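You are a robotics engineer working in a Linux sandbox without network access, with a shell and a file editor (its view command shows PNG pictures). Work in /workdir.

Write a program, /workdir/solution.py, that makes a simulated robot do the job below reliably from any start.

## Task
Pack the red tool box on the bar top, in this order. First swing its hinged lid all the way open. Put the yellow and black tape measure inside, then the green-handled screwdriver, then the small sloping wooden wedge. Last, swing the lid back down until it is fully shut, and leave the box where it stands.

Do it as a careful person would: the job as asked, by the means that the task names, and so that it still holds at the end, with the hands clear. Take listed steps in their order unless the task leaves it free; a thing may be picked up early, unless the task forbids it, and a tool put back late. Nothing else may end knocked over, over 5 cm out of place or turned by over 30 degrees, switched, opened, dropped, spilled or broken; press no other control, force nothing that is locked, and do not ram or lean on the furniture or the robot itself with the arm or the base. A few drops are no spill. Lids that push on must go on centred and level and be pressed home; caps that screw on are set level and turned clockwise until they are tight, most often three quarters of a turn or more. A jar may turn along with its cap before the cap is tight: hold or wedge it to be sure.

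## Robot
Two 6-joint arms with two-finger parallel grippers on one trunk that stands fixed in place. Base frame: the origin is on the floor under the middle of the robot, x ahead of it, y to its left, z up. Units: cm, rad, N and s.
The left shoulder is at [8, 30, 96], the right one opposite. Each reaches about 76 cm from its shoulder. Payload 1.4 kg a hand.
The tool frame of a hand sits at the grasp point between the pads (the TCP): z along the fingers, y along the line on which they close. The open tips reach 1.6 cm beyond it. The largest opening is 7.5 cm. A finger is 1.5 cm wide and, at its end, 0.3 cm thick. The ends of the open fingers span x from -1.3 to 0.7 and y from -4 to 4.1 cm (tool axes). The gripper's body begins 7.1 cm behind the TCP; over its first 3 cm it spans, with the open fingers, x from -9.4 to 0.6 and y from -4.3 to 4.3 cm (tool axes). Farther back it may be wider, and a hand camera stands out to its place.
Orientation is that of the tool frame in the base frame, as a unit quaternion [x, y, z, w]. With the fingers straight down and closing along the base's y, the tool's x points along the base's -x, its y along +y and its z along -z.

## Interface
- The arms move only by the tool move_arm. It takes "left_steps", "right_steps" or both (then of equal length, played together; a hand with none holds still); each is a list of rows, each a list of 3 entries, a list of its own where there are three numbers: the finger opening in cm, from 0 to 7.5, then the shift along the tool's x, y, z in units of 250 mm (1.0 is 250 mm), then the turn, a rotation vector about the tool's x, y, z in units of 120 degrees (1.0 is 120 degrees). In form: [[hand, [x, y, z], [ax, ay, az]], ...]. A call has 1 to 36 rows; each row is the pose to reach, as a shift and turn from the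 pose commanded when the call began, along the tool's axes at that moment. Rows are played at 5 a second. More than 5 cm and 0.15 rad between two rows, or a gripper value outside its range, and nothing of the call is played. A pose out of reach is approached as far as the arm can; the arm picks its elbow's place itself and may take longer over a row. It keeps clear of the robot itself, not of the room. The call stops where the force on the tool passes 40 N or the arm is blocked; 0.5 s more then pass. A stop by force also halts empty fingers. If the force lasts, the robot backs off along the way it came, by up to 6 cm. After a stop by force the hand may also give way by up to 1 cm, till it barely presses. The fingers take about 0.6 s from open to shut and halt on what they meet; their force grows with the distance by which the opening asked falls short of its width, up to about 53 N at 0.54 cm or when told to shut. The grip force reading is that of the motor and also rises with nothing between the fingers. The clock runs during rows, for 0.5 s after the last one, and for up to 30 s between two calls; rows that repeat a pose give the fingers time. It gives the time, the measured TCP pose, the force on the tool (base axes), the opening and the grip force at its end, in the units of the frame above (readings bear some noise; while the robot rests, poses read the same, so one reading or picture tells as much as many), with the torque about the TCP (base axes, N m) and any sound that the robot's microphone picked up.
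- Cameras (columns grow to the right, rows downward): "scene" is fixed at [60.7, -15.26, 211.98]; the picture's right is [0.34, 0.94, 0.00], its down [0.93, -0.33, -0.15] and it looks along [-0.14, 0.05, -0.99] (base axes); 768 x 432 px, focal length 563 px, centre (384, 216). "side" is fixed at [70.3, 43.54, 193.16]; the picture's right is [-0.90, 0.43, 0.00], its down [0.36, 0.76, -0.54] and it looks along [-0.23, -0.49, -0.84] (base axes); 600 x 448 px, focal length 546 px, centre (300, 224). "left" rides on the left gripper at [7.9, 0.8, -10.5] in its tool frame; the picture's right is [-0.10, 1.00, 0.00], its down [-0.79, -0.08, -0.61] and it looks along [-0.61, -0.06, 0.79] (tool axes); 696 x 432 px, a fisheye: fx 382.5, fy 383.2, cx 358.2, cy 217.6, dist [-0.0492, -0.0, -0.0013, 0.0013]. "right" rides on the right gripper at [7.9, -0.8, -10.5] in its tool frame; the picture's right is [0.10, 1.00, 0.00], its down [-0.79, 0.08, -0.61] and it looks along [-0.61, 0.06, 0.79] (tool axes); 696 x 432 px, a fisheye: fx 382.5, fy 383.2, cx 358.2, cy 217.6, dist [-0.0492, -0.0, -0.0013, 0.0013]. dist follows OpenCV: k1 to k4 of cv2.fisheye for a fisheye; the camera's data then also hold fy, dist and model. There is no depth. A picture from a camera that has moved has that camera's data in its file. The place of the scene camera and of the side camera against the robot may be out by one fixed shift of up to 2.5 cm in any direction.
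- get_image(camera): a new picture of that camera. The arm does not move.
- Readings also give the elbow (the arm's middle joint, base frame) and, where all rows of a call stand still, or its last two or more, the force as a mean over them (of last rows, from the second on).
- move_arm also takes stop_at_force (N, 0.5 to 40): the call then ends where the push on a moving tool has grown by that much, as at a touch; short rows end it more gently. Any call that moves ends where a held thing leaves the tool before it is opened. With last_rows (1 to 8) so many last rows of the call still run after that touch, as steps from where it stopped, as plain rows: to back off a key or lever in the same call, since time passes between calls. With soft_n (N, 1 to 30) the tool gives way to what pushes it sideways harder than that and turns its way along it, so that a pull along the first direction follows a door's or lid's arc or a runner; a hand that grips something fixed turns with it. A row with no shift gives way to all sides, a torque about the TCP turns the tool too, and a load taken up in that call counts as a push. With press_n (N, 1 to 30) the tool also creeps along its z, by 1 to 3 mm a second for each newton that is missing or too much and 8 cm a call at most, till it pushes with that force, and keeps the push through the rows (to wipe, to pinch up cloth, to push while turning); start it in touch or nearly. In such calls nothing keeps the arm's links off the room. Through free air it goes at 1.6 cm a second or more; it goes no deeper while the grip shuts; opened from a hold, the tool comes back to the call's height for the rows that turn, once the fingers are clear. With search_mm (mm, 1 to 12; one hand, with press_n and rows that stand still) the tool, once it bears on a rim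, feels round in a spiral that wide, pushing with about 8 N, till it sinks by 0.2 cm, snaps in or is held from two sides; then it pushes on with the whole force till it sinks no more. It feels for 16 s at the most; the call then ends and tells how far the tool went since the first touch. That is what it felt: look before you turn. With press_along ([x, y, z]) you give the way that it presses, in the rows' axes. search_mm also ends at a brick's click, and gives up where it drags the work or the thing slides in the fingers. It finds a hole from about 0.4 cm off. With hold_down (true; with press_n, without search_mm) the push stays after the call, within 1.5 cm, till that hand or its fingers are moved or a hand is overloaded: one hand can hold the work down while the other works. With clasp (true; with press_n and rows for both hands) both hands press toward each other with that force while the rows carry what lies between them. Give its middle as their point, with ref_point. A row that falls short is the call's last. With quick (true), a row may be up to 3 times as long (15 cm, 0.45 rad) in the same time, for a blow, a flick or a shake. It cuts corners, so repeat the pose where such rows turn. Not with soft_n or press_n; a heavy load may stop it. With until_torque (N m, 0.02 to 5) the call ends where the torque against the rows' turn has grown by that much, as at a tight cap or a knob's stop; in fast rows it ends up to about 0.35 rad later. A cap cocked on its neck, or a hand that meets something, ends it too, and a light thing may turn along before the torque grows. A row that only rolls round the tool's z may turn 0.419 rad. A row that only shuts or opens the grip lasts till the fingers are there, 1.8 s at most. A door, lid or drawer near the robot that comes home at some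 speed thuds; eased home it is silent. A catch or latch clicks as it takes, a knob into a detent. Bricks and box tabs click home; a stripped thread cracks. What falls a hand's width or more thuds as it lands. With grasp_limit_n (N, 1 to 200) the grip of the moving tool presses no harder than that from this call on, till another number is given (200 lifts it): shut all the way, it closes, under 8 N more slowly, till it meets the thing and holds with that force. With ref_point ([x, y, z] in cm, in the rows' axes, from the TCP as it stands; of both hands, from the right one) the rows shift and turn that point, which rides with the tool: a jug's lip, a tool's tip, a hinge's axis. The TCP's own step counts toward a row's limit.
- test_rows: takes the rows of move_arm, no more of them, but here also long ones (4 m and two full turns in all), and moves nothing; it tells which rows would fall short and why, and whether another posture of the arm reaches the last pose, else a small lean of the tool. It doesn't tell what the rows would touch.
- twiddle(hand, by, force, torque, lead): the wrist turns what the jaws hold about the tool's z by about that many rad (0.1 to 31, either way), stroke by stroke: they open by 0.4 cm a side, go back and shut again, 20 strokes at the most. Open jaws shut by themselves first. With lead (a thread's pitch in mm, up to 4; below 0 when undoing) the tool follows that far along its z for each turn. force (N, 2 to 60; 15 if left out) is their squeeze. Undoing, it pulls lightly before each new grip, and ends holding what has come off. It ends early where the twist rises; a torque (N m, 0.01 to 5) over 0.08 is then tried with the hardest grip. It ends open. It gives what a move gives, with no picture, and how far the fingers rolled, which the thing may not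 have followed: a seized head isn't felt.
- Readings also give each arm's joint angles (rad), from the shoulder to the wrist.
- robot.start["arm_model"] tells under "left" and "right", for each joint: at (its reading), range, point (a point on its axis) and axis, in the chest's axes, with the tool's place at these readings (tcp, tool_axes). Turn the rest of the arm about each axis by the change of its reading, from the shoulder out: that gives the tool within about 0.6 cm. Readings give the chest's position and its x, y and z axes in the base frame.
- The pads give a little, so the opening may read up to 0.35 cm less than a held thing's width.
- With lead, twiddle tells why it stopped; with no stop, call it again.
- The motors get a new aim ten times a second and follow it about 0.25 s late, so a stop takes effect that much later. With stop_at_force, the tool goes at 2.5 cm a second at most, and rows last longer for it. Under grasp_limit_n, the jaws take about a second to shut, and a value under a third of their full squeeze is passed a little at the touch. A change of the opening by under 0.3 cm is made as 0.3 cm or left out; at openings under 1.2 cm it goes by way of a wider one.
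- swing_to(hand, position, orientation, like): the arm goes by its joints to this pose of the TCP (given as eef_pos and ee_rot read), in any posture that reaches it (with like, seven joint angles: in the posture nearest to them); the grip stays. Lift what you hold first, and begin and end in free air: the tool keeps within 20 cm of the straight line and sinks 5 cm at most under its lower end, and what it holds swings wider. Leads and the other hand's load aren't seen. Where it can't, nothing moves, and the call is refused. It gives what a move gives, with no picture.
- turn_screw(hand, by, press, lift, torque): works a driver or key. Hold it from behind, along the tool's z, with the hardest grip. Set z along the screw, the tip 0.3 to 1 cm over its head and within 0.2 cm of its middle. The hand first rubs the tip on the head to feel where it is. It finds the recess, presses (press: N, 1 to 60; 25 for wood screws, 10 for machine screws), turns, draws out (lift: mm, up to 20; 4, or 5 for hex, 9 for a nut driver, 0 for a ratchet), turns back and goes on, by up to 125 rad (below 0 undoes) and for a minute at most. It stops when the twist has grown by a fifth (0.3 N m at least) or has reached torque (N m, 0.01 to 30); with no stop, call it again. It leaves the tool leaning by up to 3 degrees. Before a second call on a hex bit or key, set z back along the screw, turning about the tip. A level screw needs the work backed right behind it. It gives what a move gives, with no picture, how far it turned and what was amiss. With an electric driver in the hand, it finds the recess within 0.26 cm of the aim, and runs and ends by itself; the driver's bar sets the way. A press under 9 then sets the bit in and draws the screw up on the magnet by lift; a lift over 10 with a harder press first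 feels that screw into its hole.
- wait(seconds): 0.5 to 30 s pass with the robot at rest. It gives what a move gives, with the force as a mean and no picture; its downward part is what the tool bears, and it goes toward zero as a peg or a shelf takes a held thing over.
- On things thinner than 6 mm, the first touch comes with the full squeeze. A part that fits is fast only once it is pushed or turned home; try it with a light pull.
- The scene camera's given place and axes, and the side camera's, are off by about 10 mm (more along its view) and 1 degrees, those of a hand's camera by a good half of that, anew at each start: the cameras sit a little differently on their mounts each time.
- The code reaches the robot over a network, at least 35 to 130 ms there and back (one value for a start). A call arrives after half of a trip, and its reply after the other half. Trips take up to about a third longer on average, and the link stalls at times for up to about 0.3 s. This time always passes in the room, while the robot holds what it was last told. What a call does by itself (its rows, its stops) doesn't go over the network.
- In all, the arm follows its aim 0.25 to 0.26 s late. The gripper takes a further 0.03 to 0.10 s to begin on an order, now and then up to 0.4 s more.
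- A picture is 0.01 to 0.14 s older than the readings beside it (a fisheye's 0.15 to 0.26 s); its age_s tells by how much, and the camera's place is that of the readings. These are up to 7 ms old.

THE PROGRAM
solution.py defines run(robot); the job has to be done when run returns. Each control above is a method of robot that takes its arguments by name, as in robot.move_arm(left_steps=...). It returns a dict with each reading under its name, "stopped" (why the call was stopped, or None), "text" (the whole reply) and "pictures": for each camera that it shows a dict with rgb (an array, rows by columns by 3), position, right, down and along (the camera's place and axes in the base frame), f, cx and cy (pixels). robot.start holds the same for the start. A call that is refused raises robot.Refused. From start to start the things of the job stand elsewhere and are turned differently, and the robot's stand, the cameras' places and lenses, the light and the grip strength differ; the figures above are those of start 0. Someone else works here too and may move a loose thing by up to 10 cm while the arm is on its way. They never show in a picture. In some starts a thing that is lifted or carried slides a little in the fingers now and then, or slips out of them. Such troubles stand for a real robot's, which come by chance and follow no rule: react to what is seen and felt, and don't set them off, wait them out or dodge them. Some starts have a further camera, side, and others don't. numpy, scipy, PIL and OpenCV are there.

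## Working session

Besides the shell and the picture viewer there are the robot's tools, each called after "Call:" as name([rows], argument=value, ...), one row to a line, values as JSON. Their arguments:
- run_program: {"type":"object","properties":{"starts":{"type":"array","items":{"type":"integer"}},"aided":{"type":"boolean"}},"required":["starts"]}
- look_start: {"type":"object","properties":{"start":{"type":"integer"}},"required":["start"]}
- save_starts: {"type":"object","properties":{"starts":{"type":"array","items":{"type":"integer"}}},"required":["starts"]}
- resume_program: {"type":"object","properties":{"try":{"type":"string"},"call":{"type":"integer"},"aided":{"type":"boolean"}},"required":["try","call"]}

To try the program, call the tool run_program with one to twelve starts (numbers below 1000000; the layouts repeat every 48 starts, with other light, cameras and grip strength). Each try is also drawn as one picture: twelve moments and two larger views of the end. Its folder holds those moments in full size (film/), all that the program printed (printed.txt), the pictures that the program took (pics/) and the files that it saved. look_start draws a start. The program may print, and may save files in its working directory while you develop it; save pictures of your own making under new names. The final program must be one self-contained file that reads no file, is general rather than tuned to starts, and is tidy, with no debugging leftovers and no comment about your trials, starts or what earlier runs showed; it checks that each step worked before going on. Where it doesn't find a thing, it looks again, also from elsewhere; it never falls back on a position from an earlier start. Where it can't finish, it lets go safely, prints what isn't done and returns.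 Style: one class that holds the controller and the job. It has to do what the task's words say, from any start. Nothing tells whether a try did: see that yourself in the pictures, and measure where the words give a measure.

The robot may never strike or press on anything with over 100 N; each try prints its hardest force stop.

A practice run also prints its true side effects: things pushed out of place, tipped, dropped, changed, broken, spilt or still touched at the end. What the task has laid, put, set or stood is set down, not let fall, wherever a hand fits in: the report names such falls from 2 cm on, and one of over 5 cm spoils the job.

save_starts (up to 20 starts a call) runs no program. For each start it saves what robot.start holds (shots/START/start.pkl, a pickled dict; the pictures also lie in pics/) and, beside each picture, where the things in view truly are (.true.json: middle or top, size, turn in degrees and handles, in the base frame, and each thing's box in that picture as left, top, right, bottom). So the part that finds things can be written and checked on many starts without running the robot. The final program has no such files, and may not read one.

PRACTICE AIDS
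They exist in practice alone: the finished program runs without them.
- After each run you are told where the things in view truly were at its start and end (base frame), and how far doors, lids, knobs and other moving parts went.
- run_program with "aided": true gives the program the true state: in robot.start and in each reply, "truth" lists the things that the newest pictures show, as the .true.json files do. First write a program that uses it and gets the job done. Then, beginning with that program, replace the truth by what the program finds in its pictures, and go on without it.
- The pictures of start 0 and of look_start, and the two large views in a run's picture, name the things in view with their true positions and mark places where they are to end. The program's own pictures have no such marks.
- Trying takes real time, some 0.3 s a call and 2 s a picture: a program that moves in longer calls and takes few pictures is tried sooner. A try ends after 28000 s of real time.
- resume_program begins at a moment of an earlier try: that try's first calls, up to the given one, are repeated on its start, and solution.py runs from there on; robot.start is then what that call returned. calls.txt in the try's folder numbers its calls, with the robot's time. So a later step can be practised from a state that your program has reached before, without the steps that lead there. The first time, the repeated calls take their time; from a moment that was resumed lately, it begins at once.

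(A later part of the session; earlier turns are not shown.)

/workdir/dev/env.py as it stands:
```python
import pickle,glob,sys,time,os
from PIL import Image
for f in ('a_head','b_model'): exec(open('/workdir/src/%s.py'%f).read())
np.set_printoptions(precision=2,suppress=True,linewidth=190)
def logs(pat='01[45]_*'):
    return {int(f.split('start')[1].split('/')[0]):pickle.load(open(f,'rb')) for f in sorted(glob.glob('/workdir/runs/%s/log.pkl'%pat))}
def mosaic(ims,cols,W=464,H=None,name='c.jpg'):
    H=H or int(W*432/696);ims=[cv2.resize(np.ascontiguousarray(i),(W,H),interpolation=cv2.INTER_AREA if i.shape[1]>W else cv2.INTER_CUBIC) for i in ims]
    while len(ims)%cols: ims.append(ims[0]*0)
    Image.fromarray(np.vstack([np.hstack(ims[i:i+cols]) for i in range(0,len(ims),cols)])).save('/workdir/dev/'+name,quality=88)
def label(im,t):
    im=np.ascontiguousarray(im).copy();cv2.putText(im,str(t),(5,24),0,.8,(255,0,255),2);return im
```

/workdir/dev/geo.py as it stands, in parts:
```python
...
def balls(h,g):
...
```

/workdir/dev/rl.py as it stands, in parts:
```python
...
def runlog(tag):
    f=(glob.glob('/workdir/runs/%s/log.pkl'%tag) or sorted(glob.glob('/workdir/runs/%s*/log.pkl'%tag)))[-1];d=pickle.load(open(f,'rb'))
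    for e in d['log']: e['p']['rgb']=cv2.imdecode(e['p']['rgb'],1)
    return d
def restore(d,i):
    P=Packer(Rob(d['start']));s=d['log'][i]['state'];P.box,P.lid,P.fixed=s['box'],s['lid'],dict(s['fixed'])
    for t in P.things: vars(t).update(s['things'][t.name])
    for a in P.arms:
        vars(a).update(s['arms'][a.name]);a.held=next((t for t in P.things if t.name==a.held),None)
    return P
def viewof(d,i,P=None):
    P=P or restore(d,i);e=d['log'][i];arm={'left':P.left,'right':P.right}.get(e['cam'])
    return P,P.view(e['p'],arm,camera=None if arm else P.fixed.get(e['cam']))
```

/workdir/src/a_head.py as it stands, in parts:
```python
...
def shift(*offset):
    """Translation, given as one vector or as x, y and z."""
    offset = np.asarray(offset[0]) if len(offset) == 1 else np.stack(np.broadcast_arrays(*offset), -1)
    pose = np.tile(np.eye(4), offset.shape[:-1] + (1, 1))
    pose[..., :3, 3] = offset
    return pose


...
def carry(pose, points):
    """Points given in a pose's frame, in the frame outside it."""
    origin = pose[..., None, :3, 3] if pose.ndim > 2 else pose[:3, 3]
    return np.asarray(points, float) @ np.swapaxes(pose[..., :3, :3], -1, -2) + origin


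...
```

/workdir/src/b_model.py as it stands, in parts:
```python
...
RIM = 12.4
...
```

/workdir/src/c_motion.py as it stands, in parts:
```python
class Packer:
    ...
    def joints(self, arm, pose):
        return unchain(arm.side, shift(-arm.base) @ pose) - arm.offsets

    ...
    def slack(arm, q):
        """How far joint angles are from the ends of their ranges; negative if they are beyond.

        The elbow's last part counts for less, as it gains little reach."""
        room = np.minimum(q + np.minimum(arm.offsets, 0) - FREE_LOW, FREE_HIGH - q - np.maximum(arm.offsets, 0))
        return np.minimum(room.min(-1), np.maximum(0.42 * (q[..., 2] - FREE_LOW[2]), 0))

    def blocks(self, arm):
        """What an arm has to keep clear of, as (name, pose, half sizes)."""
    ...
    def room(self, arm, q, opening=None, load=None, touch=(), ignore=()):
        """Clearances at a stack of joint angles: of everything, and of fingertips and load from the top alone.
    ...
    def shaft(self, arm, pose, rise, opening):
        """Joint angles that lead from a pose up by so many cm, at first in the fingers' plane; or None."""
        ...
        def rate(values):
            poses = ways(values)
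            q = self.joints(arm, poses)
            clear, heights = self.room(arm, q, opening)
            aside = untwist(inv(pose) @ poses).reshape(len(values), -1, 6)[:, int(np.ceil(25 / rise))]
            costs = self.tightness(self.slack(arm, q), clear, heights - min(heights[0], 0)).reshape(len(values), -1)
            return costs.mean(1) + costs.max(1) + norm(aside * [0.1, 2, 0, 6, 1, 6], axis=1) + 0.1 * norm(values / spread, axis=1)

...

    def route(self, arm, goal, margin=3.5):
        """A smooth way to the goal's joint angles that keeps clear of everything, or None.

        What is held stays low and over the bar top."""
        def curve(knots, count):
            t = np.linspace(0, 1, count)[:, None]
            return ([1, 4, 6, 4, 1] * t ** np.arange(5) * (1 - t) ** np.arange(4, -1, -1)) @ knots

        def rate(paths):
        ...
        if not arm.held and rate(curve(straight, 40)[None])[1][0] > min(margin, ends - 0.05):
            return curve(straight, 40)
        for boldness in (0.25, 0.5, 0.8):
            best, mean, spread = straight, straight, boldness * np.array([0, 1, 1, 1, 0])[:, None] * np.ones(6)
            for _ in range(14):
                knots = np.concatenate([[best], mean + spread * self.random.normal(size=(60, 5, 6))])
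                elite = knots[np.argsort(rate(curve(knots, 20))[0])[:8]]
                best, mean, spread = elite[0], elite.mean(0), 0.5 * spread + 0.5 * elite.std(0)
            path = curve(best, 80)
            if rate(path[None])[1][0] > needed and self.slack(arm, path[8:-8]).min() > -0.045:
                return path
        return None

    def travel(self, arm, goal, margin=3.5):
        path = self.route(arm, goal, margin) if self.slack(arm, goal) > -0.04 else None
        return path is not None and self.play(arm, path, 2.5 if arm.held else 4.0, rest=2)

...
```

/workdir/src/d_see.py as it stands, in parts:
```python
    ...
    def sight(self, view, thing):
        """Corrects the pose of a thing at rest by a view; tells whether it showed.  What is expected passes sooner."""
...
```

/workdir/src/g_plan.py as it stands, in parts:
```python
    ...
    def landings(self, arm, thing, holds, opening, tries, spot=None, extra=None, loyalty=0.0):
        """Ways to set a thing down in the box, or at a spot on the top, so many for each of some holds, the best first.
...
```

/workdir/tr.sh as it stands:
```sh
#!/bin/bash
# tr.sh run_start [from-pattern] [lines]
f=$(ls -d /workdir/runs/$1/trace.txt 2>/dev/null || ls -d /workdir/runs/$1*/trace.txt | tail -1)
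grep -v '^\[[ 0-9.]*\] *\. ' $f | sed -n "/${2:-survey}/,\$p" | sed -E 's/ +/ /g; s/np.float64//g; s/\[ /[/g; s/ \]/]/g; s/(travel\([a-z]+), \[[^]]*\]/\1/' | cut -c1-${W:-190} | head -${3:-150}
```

```bash
cd /workdir && ./tr.sh 028_start800008 'pack(screw' 130
```

```text
[94 217.1] > pack(screwdriver)
[94 217.1] > locate(screwdriver)
[95 217.1] picture 29 left
[95 217.1] = sight(view, screwdriver) -> False 
[96 217.1] picture 30 left
[96 217.1] = sight(view, screwdriver) -> False 
[97 217.1] picture 31 right
[97 217.1] = sight(view, screwdriver) -> True <[64.68 -15.33 91.01] z[0. -0. 1.]> yaw -8 
[97 217.1] < locate -> None <[64.68 -15.33 91.01] z[0. -0. 1.]> yaw -8 
[97 217.1] > plan(screwdriver, [])
[97 217.1] = landings(left, screwdriver, arr(22, 4, 4), 3.90, 5) -> n=110 [0.45 0.54 0.58] (3s cpu)
[97 217.1] = landings(right, screwdriver, arr(22, 4, 4), 3.90, 5) -> n=110 [12.47 16.27 16.4] (2s cpu)
[97 217.1] < plan -> move(right stage<[46.84 -5.76 89.5] z[0. 0. 1.]> cost 4.3) (8s cpu)
[97 217.1] > pick(right, screwdriver, n=1 [2.19])
[98 232.8] = grip(right, 4.90) -> None miss [0. 0.1 0.42 -0.01 0.01 0.] w 4.91 
[99 236.3] = travel(right) -> True miss [-0.06 0.02 0.09 -0. -0. 0.] w 4.91 
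[100 236.3] picture 32 right
[100 236.3] = sight(view, screwdriver) -> True <[65.23 -14.53 90.71] z[0. 0. 1.]> yaw -6 
[100 236.3] = confirm(right, screwdriver) -> True 
[101 238.3] = slide(right, <[59.22 -15.19 94.42] z[0.5 0.24 -0.83]>) -> True miss [-0.06 -0.07 0.03 -0. -0. -0.] w 4.91 
[101 238.3] = settle(right, [0.25, 0.3, 0.25], 8) -> True miss [-0.06 -0.07 0.03 -0. -0. -0.] w 4.91 
[102 238.3] picture 33 right
[102 238.3] = sight(view, screwdriver) -> True <[64.5 -15.34 91.18] z[0. -0. 1.]> yaw -8 
[102 238.3] = confirm(right, screwdriver) -> True 
[103 240.5] = slide(right, <[59.74 -15.28 92.81] z[0.51 0.23 -0.83]>, 0.90) -> True miss [0.24 -0.16 0.23 -0. 0.01 0.] w 4.91 
[104 242.1] = slide(right, <[60.29 -15.04 91.92] z[0.51 0.23 -0.83]>, 0.90) -> True miss [0.06 -0.08 0.03 -0. 0. -0.] w 4.91 
[104 242.1] = settle(right, [0.4, 1, 0.2], 2) -> True miss [0.06 -0.08 0.03 -0. 0. -0.] w 4.91 
[105 243.8] = grip(right, 0) -> None miss [0.32 -0.1 0.08 0. 0.01 0.] w 2.46 
[106 246.7] = rise(right, 5, [0, 0, 0.9]) -> True 
[106 246.7] = holds(right) -> True w 2.46 s0.93 in_hand [-3.14 3.01 -2.55] 
[106 246.7] < pick -> True 
[106 246.7] > put(right, 3.90, <[46.84 -5.76 89.5] z[0. 0. 1.]>, None)
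[106 246.7] = landings(right, screwdriver, arr(1, 4, 4), 3.90, 24, <[46.84 -5.76 89.5] z[0. 0. 1.]>, None) -> n=24 [0.06 0.06 0.07] 
[107 251.7] = travel(right, 3) -> True miss [-0.15 0.04 -0.08 -0. -0.01 -0.] w 2.46 
[107 251.7] = holds(right) -> True w 2.46 s0.93 in_hand [-3.14 3.01 -2.55] 
[107 251.7] > lower(right, arr(11, 6))
[107 251.7] = settle(right, 0.40, 2) -> True miss [-0.15 0.04 -0.08 -0. -0.01 -0.] w 2.46 
[108 254.1] = holds(right) -> True w 2.46 s0.93 in_hand [-3.14 3.01 -2.55] 
[108 254.1] = settle(right, 0.30, 3) -> True miss [-0.04 0.11 0.01 -0. -0. -0.] w 2.46 
[109 255.9] = slide(right, <[42.82 -7.31 91.33] z[0.51 0.24 -0.83]>, 0.70, [0. 0. 0.]) -> True miss [0.75 -0.07 0.49 0. 0.01 -0.] w 2.46 
[109 255.9] < lower -> True 
[109 255.9] > let_go(right, arr(11, 6), 3.90)
[109 255.9] > release(right, 3.90)
[111 259.2] = grip(right, 3.90) -> None miss [-0.03 0.08 -0.04 -0.01 -0. 0.] w 3.94 
[111 259.2] < release -> None 
[112 261.8] < let_go -> None 
[112 261.8] < put -> True 
[112 261.8] > locate(screwdriver)
[113 261.8] picture 34 right
[113 261.8] = sight(view, screwdriver) -> True <[48.15 -5.67 90.89] z[0. 0. 1.]> yaw 18 
[113 261.8] < locate -> None <[48.15 -5.67 90.89] z[0. 0. 1.]> yaw 18 
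[113 261.8] > plan(screwdriver, [])
[113 261.8] = landings(left, screwdriver, arr(22, 4, 4), 3.90, 5) -> n=110 [0.27 0.42 0.43] (3s cpu)
[113 261.8] = landings(right, screwdriver, arr(22, 4, 4), 3.90, 5) -> n=110 [12.44 17.21 20.14] (2s cpu)
[113 261.8] < plan -> move(left direct cost 1.2) (6s cpu)
[114 270.9] = travel(right) -> True miss [0.03 -0.09 -0.01 0. -0. -0.] w 3.94 
[115 272.5] = grip(right, 7.50) -> None miss [0.06 -0.05 0.08 0. 0. -0.] w 7.49 
[115 272.5] = landings(left, wedge, arr(20, 4, 4), 4.90, 6) -> n=120 [0.75 1. 0.87] (3s cpu)
[115 272.5] = landings(right, wedge, arr(20, 4, 4), 4.90, 6) -> n=120 [19.37 19.21 19.52] (2s cpu)
[115 272.5] > pick(left, screwdriver, n=1 [0.36])
[116 279.8] = grip(left, 4.90) -> None miss [-0.13 0. 0.11 0. -0. -0.] w 4.91 
[117 286.7] = travel(left) -> True miss [-0.07 -0.17 0.02 0.01 0. 0.] w 4.91 
[118 286.7] picture 35 left
[118 286.7] = sight(view, screwdriver) -> True <[48.33 -5.63 92.45] z[0. 0. 1.]> yaw 18 
[118 286.7] = confirm(left, screwdriver) -> True 
[119 288.1] = slide(left, <[42.66 -7.42 95.99] z[0.36 0.1 -0.93]>) -> True miss [-0. 0.13 -0. -0.01 0. -0.] w 4.91 
[119 288.1] = settle(left, [0.25, 0.3, 0.25], 8) -> True miss [-0. 0.13 -0. -0.01 0. -0.] w 4.91 
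[120 288.1] picture 36 left
[120 288.1] = sight(view, screwdriver) -> True <[48.56 -5.37 92.5] z[-0. 0. 1.]> yaw 18 
[120 288.1] = confirm(left, screwdriver) -> True 
[121 290.1] = slide(left, <[43.79 -6.93 93.72] z[0.36 0.11 -0.93]>, 0.90) -> True miss [-0.09 0.04 -0.01 -0. -0. -0.] w 4.91 
[122 291.7] = slide(left, <[44.04 -6.86 93.08] z[0.36 0.11 -0.93]>, 0.90) -> True miss [-0.12 0.12 -0.18 -0. -0. 0.] w 4.91 
[122 291.7] = settle(left, [0.4, 1, 0.2], 2) -> True miss [-0.12 0.12 -0.18 -0. -0. 0.] w 4.91 
[123 293.4] = grip(left, 0) -> None miss [-0.15 0.13 -0.18 -0. -0. 0.] w 2.50 
[124 296.3] = rise(left, 5, [0, 0, 0.9]) -> True 
[124 296.3] = holds(left) -> True w 2.50 s0.98 in_hand [4.19 2.32 -0.] 
[124 296.3] < pick -> True 
[124 296.3] > put(left, 3.90, None, <function Packer.foresight.<locals>.rate at 0x7fe63cf4a160>)
[124 296.3] = landings(left, screwdriver, arr(1, 4, 4), 3.90, 24, None, <function Packer.foresight.<locals>.rate at 0x7fe63cf4a160>) -> n=24 [1.85 1.41 2.17] (2s cpu)
[124 296.3] = travel(left, 3) -> False miss [0.29 0.12 -0.38 -0.01 0.01 -0.01] w 2.50 (3s cpu)
[124 296.3] = holds(left) -> True w 2.50 s0.98 in_hand [4.19 2.32 -0.] 
[124 296.3] = travel(left, 3) -> False miss [0.29 0.12 -0.38 -0.01 0.01 -0.01] w 2.50 (3s cpu)
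[124 296.3] = holds(left) -> True w 2.50 s0.98 in_hand [4.19 2.32 -0.] 
[124 296.3] = travel(left, 3) -> False miss [0.29 0.12 -0.38 -0.01 0.01 -0.01] w 2.50 (3s cpu)
[124 296.3] = holds(left) -> True w 2.50 s0.98 in_hand [4.19 2.32 -0.] 
[124 296.3] = travel(left, 3) -> False miss [0.29 0.12 -0.38 -0.01 0.01 -0.01] w 2.50 (2s cpu)
[124 296.3] = holds(left) -> True w 2.50 s0.98 in_hand [4.19 2.32 -0.] 
[124 296.3] = travel(left, 3) -> False miss [0.29 0.12 -0.38 -0.01 0.01 -0.01] w 2.50 (2s cpu)
[124 296.3] = holds(left) -> True w 2.50 s0.98 in_hand [4.19 2.32 -0.] 
[124 296.3] = travel(left, 3) -> False miss [0.29 0.12 -0.38 -0.01 0.01 -0.01] w 2.50 (3s cpu)
[124 296.3] = holds(left) -> True w 2.50 s0.98 in_hand [4.19 2.32 -0.] 
[124 296.3] = holds(left) -> True w 2.50 s0.98 in_hand [4.19 2.32 -0.] 
[124 296.3] = holds(left) -> True w 2.50 s0.98 in_hand [4.19 2.32 -0.] 
[124 296.3] = landings(left, screwdriver, arr(1, 4, 4), 3.90, 24, None, <function Packer.foresight.<locals>.rate at 0x7fe63cf4a160>) -> n=24 [1.25 1.61 1.28] (2s cpu)
[124 296.3] = travel(left, 3) -> False miss [0.29 0.12 -0.38 -0.01 0.01 -0.01] w 2.50 (3s cpu)
[124 296.3] = holds(left) -> True w 2.50 s0.98 in_hand [4.19 2.32 -0.] 
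[124 296.3] = travel(left, 3) -> False miss [0.29 0.12 -0.38 -0.01 0.01 -0.01] w 2.50 (3s cpu)
[124 296.3] = holds(left) -> True w 2.50 s0.98 in_hand [4.19 2.32 -0.] 
[124 296.3] = travel(left, 3) -> False miss [0.29 0.12 -0.38 -0.01 0.01 -0.01] w 2.50 (2s cpu)
[124 296.3] = holds(left) -> True w 2.50 s0.98 in_hand [4.19 2.32 -0.] 
[124 296.3] = travel(left, 3) -> False miss [0.29 0.12 -0.38 -0.01 0.01 -0.01] w 2.50 
[124 296.3] = holds(left) -> True w 2.50 s0.98 in_hand [4.19 2.32 -0.] 
[124 296.3] = travel(left, 3) -> False miss [0.29 0.12 -0.38 -0.01 0.01 -0.01] w 2.50 (3s cpu)
[124 296.3] = holds(left) -> True w 2.50 s0.98 in_hand [4.19 2.32 -0.] 
[124 296.3] = travel(left, 3) -> False miss [0.29 0.12 -0.38 -0.01 0.01 -0.01] w 2.50 (3s cpu)
[124 296.3] = holds(left) -> True w 2.50 s0.98 in_hand [4.19 2.32 -0.] 
[124 296.3] = holds(left) -> True w 2.50 s0.98 in_hand [4.19 2.32 -0.] 
[124 296.3] = holds(left) -> True w 2.50 s0.98 in_hand [4.19 2.32 -0.] 
[124 296.3] = landings(left, screwdriver, arr(1, 4, 4), 3.90, 24, None, <function Packer.foresight.<locals>.rate at 0x7fe63cf4a160>) -> n=24 [1.21 0.98 1.08] 
[124 296.3] = travel(left, 3) -> False miss [0.29 0.12 -0.38 -0.01 0.01 -0.01] w 2.50 (2s cpu)
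[124 296.3] = holds(left) -> True w 2.50 s0.98 in_hand [4.19 2.32 -0.] 
[124 296.3] = travel(left, 3) -> False miss [0.29 0.12 -0.38 -0.01 0.01 -0.01] w 2.50 (2s cpu)
[124 296.3] = holds(left) -> True w 2.50 s0.98 in_hand [4.19 2.32 -0.] 
[124 296.3] = travel(left, 3) -> False miss [0.29 0.12 -0.38 -0.01 0.01 -0.01] w 2.50 (3s cpu)
[124 296.3] = holds(left) -> True w 2.50 s0.98 in_hand [4.19 2.32 -0.] 
[124 296.3] = travel(left, 3) -> False miss [0.29 0.12 -0.38 -0.01 0.01 -0.01] w 2.50 (2s cpu)
[124 296.3] = holds(left) -> True w 2.50 s0.98 in_hand [4.19 2.32 -0.] 
[124 296.3] = travel(left, 3) -> False miss [0.29 0.12 -0.38 -0.01 0.01 -0.01] w 2.50 (2s cpu)
[124 296.3] = holds(left) -> True w 2.50 s0.98 in_hand [4.19 2.32 -0.] 
[124 296.3] = travel(left, 3) -> False miss [0.29 0.12 -0.38 -0.01 0.01 -0.01] w 2.50 (3s cpu)
[124 296.3] = holds(left) -> True w 2.50 s0.98 in_hand [4.19 2.32 -0.] 
[124 296.3] = holds(left) -> True w 2.50 s0.98 in_hand [4.19 2.32 -0.] 
[124 296.3] = holds(left) -> True w 2.50 s0.98 in_hand [4.19 2.32 -0.] 
[124 296.3] = landings(left, screwdriver, arr(1, 4, 4), 3.90, 24, None, <function Packer.foresight.<locals>.rate at 0x7fe63cf4a160>) -> n=24 [1.17 1.22 1.33] 
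[124 296.3] = travel(left, 3) -> False miss [0.29 0.12 -0.38 -0.01 0.01 -0.01] w 2.50 (2s cpu)
[124 296.3] = holds(left) -> True w 2.50 s0.98 in_hand [4.19 2.32 -0.] 
[124 296.3] = travel(left, 3) -> False miss [0.29 0.12 -0.38 -0.01 0.01 -0.01] w 2.50 (3s cpu)
[124 296.3] = holds(left) -> True w 2.50 s0.98 in_hand [4.19 2.32 -0.] 
[124 296.3] = travel(left, 3) -> False miss [0.29 0.12 -0.38 -0.01 0.01 -0.01] w 2.50 (2s cpu)
[124 296.3] = holds(left) -> True w 2.50 s0.98 in_hand [4.19 2.32 -0.] 
```

View /workdir/runs/028_start800008/film.png

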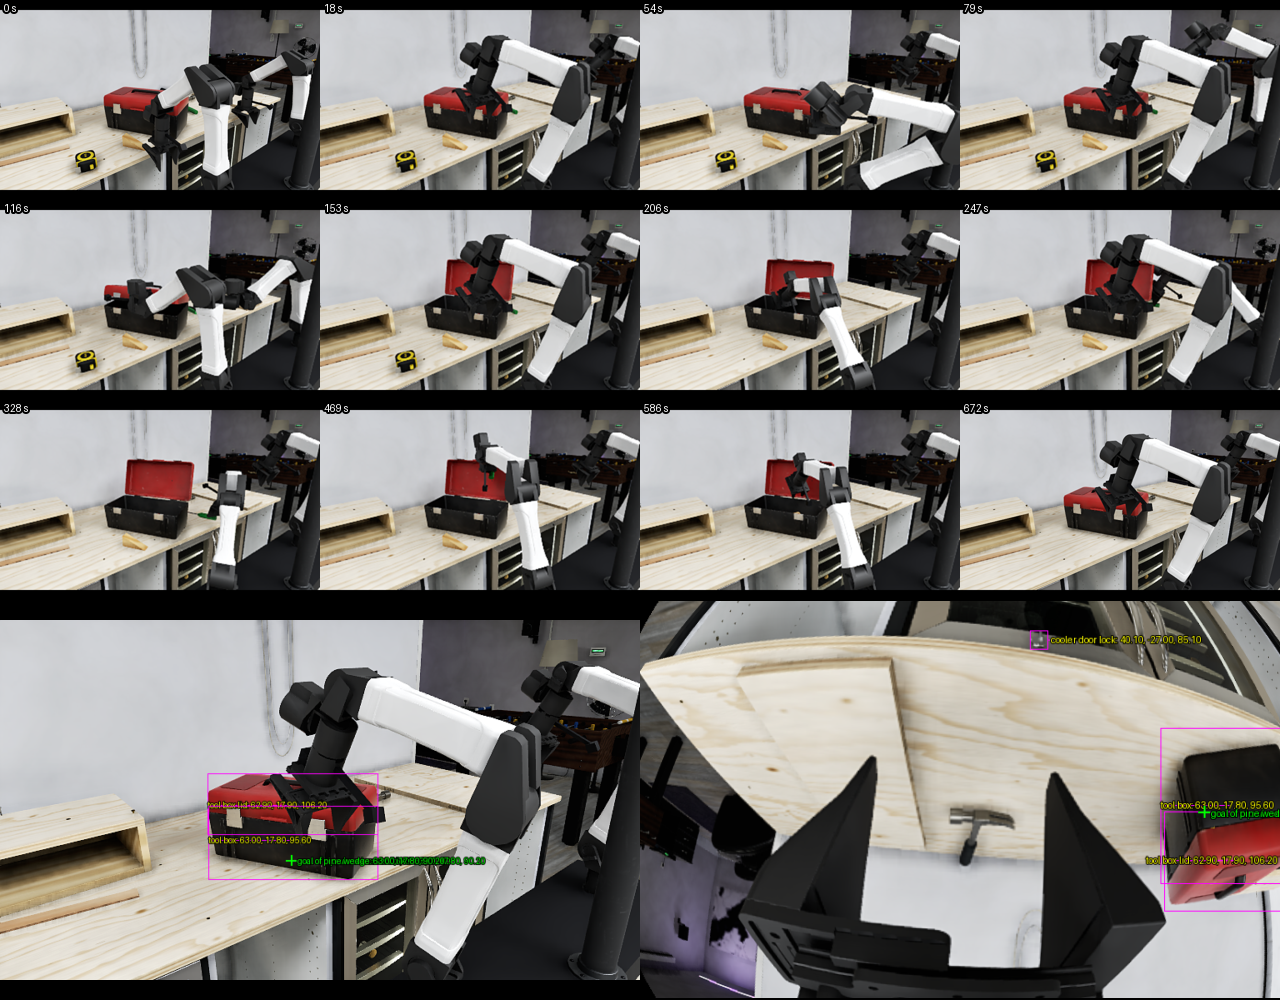

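```bash
cd /workdir && ./tr.sh 028_start800008 'pack(screw' 400 | tail -n +130 | grep -v 'holds(left)' | grep -v 'travel(left, 3) -> False' | head -70; cat dev/rl.py; cat src/z_debug.py | head -150
```

```text
[124 296.3] < put -> False (81s cpu)
[124 296.3] > put(left, 3.90, <[48.15 -5.67 89.5] z[0. 0. 1.]>)
[124 296.3] = landings(left, screwdriver, arr(1, 4, 4), 3.90, 24, <[48.15 -5.67 89.5] z[0. 0. 1.]>, None) -> n=24 [0.07 0.09 0.1] 
[125 327.5] = travel(left, 3) -> True miss [0.15 0.11 -0.16 -0.01 0.01 -0.01] w 2.46 
[125 327.5] > lower(left, arr(11, 6))
[125 327.5] = settle(left, 0.40, 2) -> True miss [0.15 0.11 -0.16 -0.01 0.01 -0.01] w 2.46 
[129 332.4] = settle(left, 0.30, 3) -> False miss [-0.36 -0.11 0.33 0.01 -0.01 0.] w 2.46 
[130 334.2] = slide(left, <[43.58 -7. 91.18] z[0.37 0.08 -0.93]>, 0.70, [0. 0. 0.]) -> True miss [-1.06 -0.28 1.3 0.02 -0.04 0.01] w 2.46 
[130 334.2] < lower -> True 
[130 334.2] > let_go(left, arr(11, 6), 3.90)
[130 334.2] > release(left, 3.90)
[132 337.5] = grip(left, 3.90) -> None miss [-0.5 -0.34 0.31 0. -0.03 -0.] w 3.86 
[132 337.5] < release -> None 
[133 340.1] < let_go -> None 
[133 340.1] < put -> True 
[133 340.1] > locate(screwdriver)
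[134 340.1] picture 37 right
[134 340.1] = sight(view, screwdriver) -> True <[47.98 -5.88 90.63] z[0. 0. 1.]> yaw 17 
[134 340.1] < locate -> None <[47.98 -5.88 90.63] z[0. 0. 1.]> yaw 17 
[134 340.1] > plan(screwdriver, [('direct', 'left')])
[134 340.1] = landings(left, screwdriver, arr(22, 4, 4), 3.90, 5) -> n=110 [0.27 0.43 0.49] 
[134 340.1] = landings(right, screwdriver, arr(22, 4, 4), 3.90, 5) -> n=110 [10.87 11.32 13.95] 
[134 340.1] < plan -> move(left direct cost 3.2) (4s cpu)
[134 340.1] = landings(left, wedge, arr(20, 4, 4), 4.90, 6) -> n=120 [0.6 0.66 0.98] (3s cpu)
[134 340.1] = landings(right, wedge, arr(20, 4, 4), 4.90, 6) -> n=120 [19.31 19.26 18.49] (2s cpu)
[134 340.1] > pick(left, screwdriver, n=1 [0.22])
[135 351.1] = grip(left, 4.90) -> None miss [0.74 0.25 -1.09 -0.03 0.02 -0.01] w 4.88 
[136 352.4] = travel(left) -> True miss [0.82 0.22 -1.03 -0.02 0.03 -0.] w 4.88 
[137 352.4] picture 38 left
[137 352.4] = sight(view, screwdriver) -> True <[48.28 -6. 92.32] z[0. 0. 1.]> yaw 16 
[137 352.4] = confirm(left, screwdriver) -> True 
[138 353.7] = slide(left, <[43.21 -7.47 95.87] z[0.36 0.1 -0.93]>) -> True miss [0.85 0.26 -1.14 -0.03 0.03 -0.01] w 4.88 
[143 357.9] = settle(left, [0.25, 0.3, 0.25], 8) -> True miss [0.1 -0. -0.01 -0. -0. -0.01] w 4.88 
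[144 357.9] picture 39 left
[144 357.9] = sight(view, screwdriver) -> True <[47.61 -6.14 92.33] z[0. 0. 1.]> yaw 16 
[144 357.9] = confirm(left, screwdriver) -> True 
[145 359.9] = slide(left, <[43.45 -7.35 93.56] z[0.36 0.1 -0.93]>, 0.90) -> True miss [0.09 -0.09 -0.27 -0. 0. 0.] w 4.88 
[146 361.6] = slide(left, <[43.7 -7.28 92.91] z[0.36 0.1 -0.93]>, 0.90) -> True miss [0.12 -0.07 -0.26 -0. 0. 0.] w 4.88 
[148 363.2] = settle(left, [0.4, 1, 0.2], 2) -> False miss [0.19 0.03 0.06 -0.01 0.01 0.] w 4.88 
[149 364.8] = grip(left, 0) -> None miss [0.21 -0. 0.05 -0. 0.01 0.] w 2.46 
[150 367.6] = rise(left, 5, [0, 0, 0.9]) -> True 
[150 367.6] < pick -> True 
[150 367.6] > put(left, 3.90, None, <function Packer.foresight.<locals>.rate at 0x7fe63cf9ec00>)
[150 367.6] = landings(left, screwdriver, arr(1, 4, 4), 3.90, 24, None, <function Packer.foresight.<locals>.rate at 0x7fe63cf9ec00>) -> n=24 [1.16 2.91 1.07] (2s cpu)
[150 367.6] = landings(left, screwdriver, arr(1, 4, 4), 3.90, 24, None, <function Packer.foresight.<locals>.rate at 0x7fe63cf9ec00>) -> n=24 [1.11 1.4 2.39] 
[150 367.6] = landings(left, screwdriver, arr(1, 4, 4), 3.90, 24, None, <function Packer.foresight.<locals>.rate at 0x7fe63cf9ec00>) -> n=24 [1.16 1.29 1.17] 
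[150 367.6] = landings(left, screwdriver, arr(1, 4, 4), 3.90, 24, None, <function Packer.foresight.<locals>.rate at 0x7fe63cf9ec00>) -> n=24 [1.15 1.18 1.12] 
[150 367.6] < put -> False (63s cpu)
[150 367.6] > put(left, 3.90, <[47.98 -5.88 89.5] z[0. 0. 1.]>)
[150 367.6] = landings(left, screwdriver, arr(1, 4, 4), 3.90, 24, <[47.98 -5.88 89.5] z[0. 0. 1.]>, None) -> n=24 [0.22 0.22 0.22] 
[151 398.9] = travel(left, 3) -> True miss [-0.13 -0.21 1.16 0.02 -0.01 0.] w 2.46 
[151 398.9] > lower(left, arr(11, 6))
[152 399.7] = settle(left, 0.40, 2) -> True miss [0.02 -0.04 -0.29 -0. 0.01 -0.] w 2.46 
[153 401.9] = settle(left, 0.30, 3) -> True miss [-0.19 0.08 0.27 0. 0. 0.] w 2.46 
[154 403.7] = slide(left, <[44.05 -7.02 91.19] z[0.37 0.09 -0.93]>, 0.70, [0. 0. 0.]) -> True miss [-0.81 -0.13 1.41 0.01 -0.02 0.01] w 2.46 
[154 403.7] < lower -> True 
[154 403.7] > let_go(left, arr(11, 6), 3.90)
[154 403.7] > release(left, 3.90)
[156 407.0] = grip(left, 3.90) -> None miss [-0.3 -0.13 0.5 0.01 -0.01 0.01] w 3.86 
[156 407.0] < release -> None 
[157 409.6] < let_go -> None 
[157 409.6] < put -> True 
[157 409.6] > locate(screwdriver)
[158 409.6] picture 40 right
[158 409.6] = sight(view, screwdriver) -> True <[48.1 -5.94 90.95] z[0. 0. 1.]> yaw 18 
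[158 409.6] < locate -> None <[48.1 -5.94 90.95] z[0. 0. 1.]> yaw 18 
[158 409.6] > plan(screwdriver, [('direct', 'left'), ('direct', 'left')])
[158 409.6] = landings(left, screwdriver, arr(22, 4, 4), 3.90, 5) -> n=110 [0.29 0.35 0.4] (2s cpu)
[158 409.6] = landings(right, screwdriver, arr(22, 4, 4), 3.90, 5) -> n=110 [12.14 14.5 16.27] 
[158 409.6] < plan -> move(left stage<[51.88 44.14 89.5] z[0. 0. 1.]> cost 4.1) (7s cpu)
"""replay helpers for logs written by z_debug"""
from off import *
class Rob:
    Refused=type('Refused',(Exception,),{})
    def __init__(s,start): s.start=start
def runlog(tag):
    f=(glob.glob('/workdir/runs/%s/log.pkl'%tag) or sorted(glob.glob('/workdir/runs/%s*/log.pkl'%tag)))[-1];d=pickle.load(open(f,'rb'))
    for e in d['log']: e['p']['rgb']=cv2.imdecode(e['p']['rgb'],1)
    return d
def restore(d,i):
    P=Packer(Rob(d['start']));s=d['log'][i]['state'];P.box,P.lid,P.fixed=s['box'],s['lid'],dict(s['fixed'])
    for t in P.things: vars(t).update(s['things'][t.name])
    for a in P.arms:
        vars(a).update(s['arms'][a.name]);a.held=next((t for t in P.things if t.name==a.held),None)
    return P
def viewof(d,i,P=None):
    P=P or restore(d,i);e=d['log'][i];arm={'left':P.left,'right':P.right}.get(e['cam'])
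    return P,P.view(e['p'],arm,camera=None if arm else P.fixed.get(e['cam']))


# ======================= development only =======================
import pickle as _pickle, time as _time, traceback as _tb, os as _os
np.set_printoptions(precision=2, suppress=True, linewidth=200)
_NAMES = {'tape measure': ('tape measure', (0, 0, 0)), 'screwdriver': ('cross head screwdriver', (-3.4, 0, 0)), 'wedge': ('pine wedge', (1.83, 0, -.83))}


class _Proxy:
    def __init__(s, robot):
        s.r, s.start, s.Refused = robot, robot.start, robot.Refused
        s.calls, s.clock, s.truth, s.f, s.depth, s.log, s.P = 0, 0, {}, open('trace.txt', 'w'), 0, [], None
        s.note(robot.start)

    def say(s, *a):
        print('[%3d %6.1f]' % (s.calls, s.clock), '  ' * s.depth + ' '.join(str(x) for x in a), file=s.f, flush=True)

    def note(s, r):
        s.clock = r.get('clock', s.clock)
        t = r.get('truth')
        if t:
            for x in (t['things'] if isinstance(t, dict) else t):
                s.truth[x['name']] = dict(x, at=s.calls)

    def __getattr__(s, name):
        def call(**k):
            s.calls += 1
            try:
                r = getattr(s.r, name)(**k)
            except s.Refused as e:
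                s.say('REFUSED', name, e)
                raise
            s.note(r)
            if name == 'get_image':
                P = s.P
                s.log.append(dict(call=s.calls, cam=k['camera'], p=r['pictures'][k['camera']], truth=dict(s.truth), state=_state(P)))
                s.say('picture', len(s.log) - 1, k['camera'])
            else:
                s.last = r
                extra = [l for l in r['text'].splitlines() if 'so far' not in l and any(w in l.lower() for w in ('sound', 'reach', 'stop', 'heard', 'thud', 'click', 'left the', 'slip'))]
                if r['stopped'] or extra:
                    s.say('!!', name, r['stopped'], extra)
                for h in ('left', 'right'):
                    if h + '_steps' in k and s.verbose:
                        s.say('.', h, len(k[h + '_steps']), 'w %.2f' % r[h + '_gripper_width'], 'F', np.array(r[h + '_wrist_force']), 'pos', np.array(r[h + '_eef_pos']))
            return r
        return call
    verbose = True


def _state(P):
    keys = ('offsets', 'base', 'opening', 'force', 'q', 'width', 'mount', 'sent', 'goal', 'command', 'bias', 'way')
    return dict(box=P.box, lid=P.lid, fixed=dict(P.fixed),
                arms={a.name: dict({k: getattr(a, k, None) for k in keys}, held=a.held.name if a.held else None) for a in P.arms},
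                things={t.name: dict(pose=t.pose, packed=t.packed, carried=t.carried, in_hand=getattr(t, 'in_hand', None)) for t in P.things})


def _short(x):
    if isinstance(x, Record):
        if hasattr(x, 'name'): return x.name
        if hasattr(x, 'picture'): return 'view'
        if hasattr(x, 'cost') and hasattr(x, 'arm'):
            return 'move(%s %s cost %.1f)' % (x.arm.name, 'drag%d'%x.kind[2]+str(x.drag.moves[0][:2,3]) if x.hold is None else 'direct' if x.spot is None else 'stage' + _short(x.spot), x.cost)
        if hasattr(x, 'costs'): return 'n=%d %s' % (len(x.costs), x.costs[:3])
        return 'rec'
    if isinstance(x, np.ndarray):
        if x.shape == (4, 4): return '<%s z%s>' % (x[:3, 3], x[:3, 2])
        return str(x) if x.size < 8 else 'arr%s' % (x.shape,)
    if isinstance(x, float): return '%.2f' % x
    if isinstance(x, list) and len(x) and isinstance(x[0], Record): return 'list'
    return str(x)


def _versus(P, name, args):
    T = P.robot.truth
    if P.box is None: return ''
    if name in ('follow_box', 'check_box', 'calibrate', 'swing_cage', 'swing_hook'):
        s = 'box %s %.1f lid %.1f' % (P.box[:3, 3], np.degrees(np.arctan2(P.box[1, 0], P.box[0, 0])), P.lid)
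        if name == 'swing_hook': s += ' aloft %.2f' % P.aloft(P.left)
        if 'tool box' in T: s += ' | true %s %s lid %s' % (T['tool box']['centre'], T['tool box'].get('yaw'), T.get('tool box lid', {}).get('now'))
        return s
    if name in ('sight', 'locate'):
        th = args[-1]
        if th.pose is None: return ''
        s = _short(th.pose) + ' yaw %.0f' % np.degrees(np.arctan2(th.pose[1, 0], th.pose[0, 0]))
        k, o = _NAMES[th.name]
        if k in T:
            O = shift(T[k]['centre']) @ turn(2, radians(T[k]['yaw'])) @ shift(o)
            s += ' s%.2f' % getattr(P, 'score', 0) + ' | err %s %.0f deg' % (th.pose[:3, 3] - O[:3, 3], np.degrees(norm(untwist(inv(O) @ th.pose)[3:])))
        return s
    if name == 'holds' and args[0].held:
        a = args[0]; th = a.held; k, o = _NAMES[th.name]; s = 'w %.2f s%.2f in_hand %s' % (a.width, getattr(P, 'score', 0), untwist(th.in_hand)[[0, 2, 4]])
        if k in T and T[k]['at'] >= P.robot.calls:
            E = P.tool(a) @ th.in_hand @ shift(-np.array(o))
            G = P.box[:3, 3] + [0, 0, 6.1] - T['tool box']['centre']
            s += ' | true-est %s tilt %s est %.0f' % (P.tool(a)[:3, :3].T @ (T[k]['centre'] + G - E[:3, 3]), T[k].get('tilt'), np.degrees(np.arccos(E[2, 2])))
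        return s
    if name in ('settle', 'slide', 'travel', 'grip'):
        a = args[0]
        return 'miss %s w %.2f' % (untwist(inv(P.tool(a)) @ P.tool(a, a.goal)), a.width) + (' lid %s box %s' % (T['tool box lid']['now'], T['tool box']['centre'][:2]) if 'tool box lid' in T and 'tool box' in T and T['tool box lid']['now'] < 30 else '')
    return ''


def _holds(self, arm):
    R = self.robot
    if arm.held and R.log[-1]['call'] != R.calls and R.start.get('truth'): R.get_image(camera=arm.name)
    return arm.width > 1
Packer.holds = _holds


def _wrap(name, enter):
    f = getattr(Packer, name)

    def g(self, *a, **k):
        R = self.robot
        head = '%s(%s)' % (name, ', '.join(_short(x) for x in a))
        if enter: R.say('>', head)
        R.depth += 1; t = _time.process_time()
        try:
            r = f(self, *a, **k)
        finally:
            R.depth -= 1
        t = _time.process_time() - t
        R.say('<' if enter else '=', name if enter else head, '->', _short(r), _versus(self, name, a), '(%.0fs cpu)' % t if t > 2 else '')
        return r
    setattr(Packer, name, g)


for _n in ('survey open_lid shut_lid pack check_box locate plan drag pick put lower let_go lift_lip lower_lip leave_lip enter_cage leave_cage release clear inspect').split():
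    if hasattr(Packer, _n): _wrap(_n, True)
for _n in ('find_box follow_box calibrate sight holds shows_inside confirm settle slide travel rise grip swing_cage swing_hook choose_seat choose_facing landings restart').split():
    if hasattr(Packer, _n): _wrap(_n, False)


def run(robot):
    R = _Proxy(robot)
    P = R.P = Packer(R)
    try:
        P.run()
    except Exception:
        R.say(_tb.format_exc()); print(_tb.format_exc()[-600:])
    finally:
        for e in R.log:
            e['p'] = dict(e['p'], rgb=cv2.imencode('.png', e['p']['rgb'])[1])
        _pickle.dump(dict(log=R.log, start={k: v for k, v in robot.start.items()}), open('log.pkl', 'wb'))
        print('calls', R.calls, 'clock %.0f' % R.clock, 'cpu %.0f' % _time.process_time())
```

```bash
cd /workdir && cat dev/off.py; cat > dev/t40.py <<'E'
from rl import *
import time
d=runlog('028_start800008')
P=restore(d,36)
a=P.left;th=P.things[1]
print('offsets',a.offsets.round(3),a.base.round(2),'q',a.q.round(2))
v=viewof(d,36,P)[1];P.sight(v,th)
target=shift(0,0,0)@P.tool(a);target[:3,3]=[44.04,-6.86,93.08]
th.in_hand=inv(target)@th.pose;a.held=th;a.opening=0;a.width=2.5
a.goal=a.q=P.joints(a,target)
path=P.shaft(a,target,5,2.5);a.goal=a.q=path[-1]
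print('start q',a.goal.round(2),'slack',P.slack(a,a.goal),'room',P.room(a,a.goal[None]))
L=P.landings(a,th,th.in_hand[None],3.9,24)
for tool in L.tools[:4]:
    s=P.shaft(a,tool,RIM+2.5,3.9)
    if s is None: print('none');continue
    print('goal',s[-1].round(2),P.slack(a,s[-1]),P.room(a,s[-1:]), P.tool(a,s[-1])[:3,3].round(1))
    t=time.time();r=P.route(a,s[-1],3);print(r is not None,time.time()-t)
import pickle
pickle.dump((a.goal,s[-1],th.in_hand),open('/tmp/rt.pkl','wb'))
E
cd dev && OMP_NUM_THREADS=1 python t40.py
```

```text
from env import *
exec(''.join(open('/workdir/src/%s.py'%f).read() for f in 'a2_fit a3_colour b_model c_motion d_see e_survey f_lid g_plan h_job'.split()))
class Fake:
    def __init__(s,log):
        s.start={'pictures':{}}
        for e in log[:2]:
            h=e['cam'];s.start['pictures'][h]=e['p'];s.start[h+'_joint angles']=np.insert(e['q'][h],2,0);s.start[h+'_gripper_width']=7.5
def getview(P,e):
    for a in P.arms: a.q=e['q'][a.name];a.width=e['width'][a.name]
    return P.view(e['p'],{'left':P.left,'right':P.right}.get(e['cam']))
def draw(im,p,body,pose,col):
    k=im.shape[1]/p['rgb'].shape[1]
    for a,b in carry(pose,rim(body,pose)):
        cv2.polylines(im,[(((project(p,np.linspace(a,b,12))+.5)*k-.5)*16).astype('i4')],False,col,1,cv2.LINE_AA,4)
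def packer(n,log):
    P=Packer(Fake(log));c=pickle.load(open('/workdir/dev/cal.pkl','rb'))[n];P.box=c['box']
    for a in P.arms: a.offsets,a.base,a.mount=c['arms'][a.name]
    return P
def tint(v):
    im=v.picture['rgb'].copy();m=v.masks
    for k,c in (('lid',(255,0,0)),('dark',(0,0,120)),('green',(0,255,0)),('wood',(255,0,255)),('yellow',(255,255,0))): im[getattr(m,k)]=c
    im[v.hidden]//=2
    return im
NAMES={'tape measure':('tape measure',(0,0,0)),'screwdriver':('cross head screwdriver',(-3.4,0,0)),'wedge':('pine wedge',(1.83,0,-.83))}
def truepose(T,thing):
    k,o=NAMES[thing.name];t=T[k];return shift(t['centre'])@turn(2,radians(t['yaw']))@shift(o)
offsets [ 0.   -0.    0.   -0.04  0.01 -0.04] [-0.29 -0.1   0.28] q [ 0.98  0.91  0.73  1.43  1.93 -1.87]
start q [ 0.98  0.82  0.83  1.35  1.95 -1.86] slack 0.11062838414337794 room (array([2.11]), array([6.63]))
goal [ 0.34  0.58  0.8   1.43  1.33 -1.91] 0.0579476641323613 (array([4.69]), array([8.72])) [ 52.7  13.5 106.9]
False 1.8063883781433105
goal [ 0.34  0.7   0.68  1.32  1.54 -1.92] 0.05211218686781032 (array([4.77]), array([12.46])) [ 58.3  14.9 106.7]
False 1.794497013092041
goal [ 0.34  0.56  0.95  1.02  1.4  -1.65] 0.16686734895411648 (array([5.34]), array([9.44])) [ 58.3  13.  106.9]
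False 1.7607464790344238
goal [ 0.37  0.62  0.97  0.85  1.64 -1.83] 0.14878505204476555 (array([5.]), array([14.98])) [ 62.4  13.9 106.6]
False 1.8750090599060059
```

```bash
cd /workdir/dev && cat >> t40.py <<'E'
import inspect
src=open('/workdir/src/c_motion.py').read()
i=src.index('    def route(');j=src.index('    def travel(')
code=src[i:j].replace("            path = curve(best, 80)\n","            path = curve(best, 80)\n            print(needed,ends,np.minimum(*self.room(arm,path))[::4].round(1),self.slack(arm,path)[::4].round(2),rate(path[None]));print(self.tool(arm,path[::10])[:,:3,3].round(0).tolist())\n")
import textwrap
exec(textwrap.dedent(code))
route(P,a,s[-1],3)
print([(n,p[:3,3].round(1),h) for n,p,h in P.blocks(a) if n in('box','lid')])
print(carry(P.tool(a)@th.in_hand,th.balls[:,:3]).round(1))
E
OMP_NUM_THREADS=1 python t40.py | tail -40
```

```text
offsets [ 0.   -0.    0.   -0.04  0.01 -0.04] [-0.29 -0.1   0.28] q [ 0.98  0.91  0.73  1.43  1.93 -1.87]
start q [ 0.98  0.82  0.83  1.35  1.95 -1.86] slack 0.11062838414337794 room (array([2.11]), array([6.63]))
goal [ 0.34  0.58  0.8   1.43  1.33 -1.91] 0.0579476641323613 (array([4.69]), array([8.72])) [ 52.7  13.5 106.9]
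False 1.8875017166137695
goal [ 0.34  0.7   0.68  1.32  1.54 -1.92] 0.05211218686781032 (array([4.77]), array([12.46])) [ 58.3  14.9 106.7]
False 1.9000163078308105
goal [ 0.34  0.56  0.95  1.02  1.4  -1.65] 0.16686734895411648 (array([5.34]), array([9.44])) [ 58.3  13.  106.9]
False 1.8556506633758545
goal [ 0.37  0.62  0.97  0.85  1.64 -1.83] 0.14878505204476555 (array([5.]), array([14.98])) [ 62.4  13.9 106.6]
False 2.2028656005859375
1.4802054172710832 2.114579167530119 [2.1 2.3 6.  6.  6.  6.  6.  6.  6.  6.  5.7 4.9 4.4 4.1 3.7 3.7 4.  4.7 5.5 5.7] [0.11 0.11 0.1  0.1  0.1  0.11 0.11 0.12 0.13 0.14 0.16 0.17 0.18 0.17 0.16 0.16 0.15 0.15 0.15 0.15] (array([347.92]), array([-0.27]))
[[43.0, -7.0, 98.0], [49.0, 6.0, 112.0], [51.0, 12.0, 115.0], [53.0, 12.0, 112.0], [55.0, 10.0, 108.0], [57.0, 10.0, 106.0], [59.0, 11.0, 105.0], [61.0, 13.0, 106.0]]
1.4802054172710832 2.114579167530119 [2.1 2.3 6.  6.  6.  6.  6.  6.  5.9 4.7 3.7 3.1 2.8 2.9 3.4 4.2 5.1 5.  5.1 5.3] [0.11 0.11 0.09 0.09 0.08 0.08 0.07 0.07 0.07 0.07 0.08 0.08 0.09 0.1  0.11 0.12 0.13 0.15 0.16 0.17] (array([359.79]), array([-0.39]))
[[43.0, -7.0, 98.0], [50.0, 7.0, 112.0], [52.0, 11.0, 115.0], [54.0, 10.0, 112.0], [56.0, 9.0, 108.0], [59.0, 10.0, 106.0], [61.0, 13.0, 106.0], [63.0, 15.0, 107.0]]
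1.4802054172710832 2.114579167530119 [2.1 2.5 6.  6.  6.  6.  6.  6.  6.  6.  6.  6.  6.  6.  6.  6.  6.  6.  6.  6. ] [0.11 0.11 0.11 0.12 0.13 0.15 0.14 0.12 0.09 0.08 0.08 0.08 0.1  0.12 0.15 0.18 0.21 0.22 0.22 0.19] (array([353.23]), array([-0.15]))
[[43.0, -7.0, 98.0], [49.0, 7.0, 113.0], [50.0, 11.0, 116.0], [51.0, 10.0, 114.0], [52.0, 8.0, 111.0], [53.0, 8.0, 110.0], [55.0, 10.0, 110.0], [58.0, 13.0, 111.0]]
[('box', array([59.1, 26.6, 95.6]), (20.3, 0.7, 6.2)), ('box', array([68.9,  8.9, 95.6]), (20.3, 0.5, 6.2)), ('box', array([81.3, 27.2, 95.5]), (0.6, 10.4, 6.2)), ('box', array([46.8,  8.1, 95.7]), (0.6, 10.4, 6.2)), ('lid', array([ 71.9,   3.6, 111.6]), (20.3, 10.7, 2.8)), ('lid', array([ 73.9,   0. , 110.3]), (7.5, 1.5, 1.8))]
[[41.3 -7.7 97.4]
 [43.4 -7.  97.5]
 [45.6 -6.3 97.6]
 [47.8 -5.5 97.7]
 [50.1 -4.7 97.8]
 [51.9 -4.1 97.9]
 [53.6 -3.5 98. ]
 [55.4 -2.9 98.1]
 [57.1 -2.4 98.1]
 [58.9 -1.8 98.2]
 [60.6 -1.2 98.3]]
```

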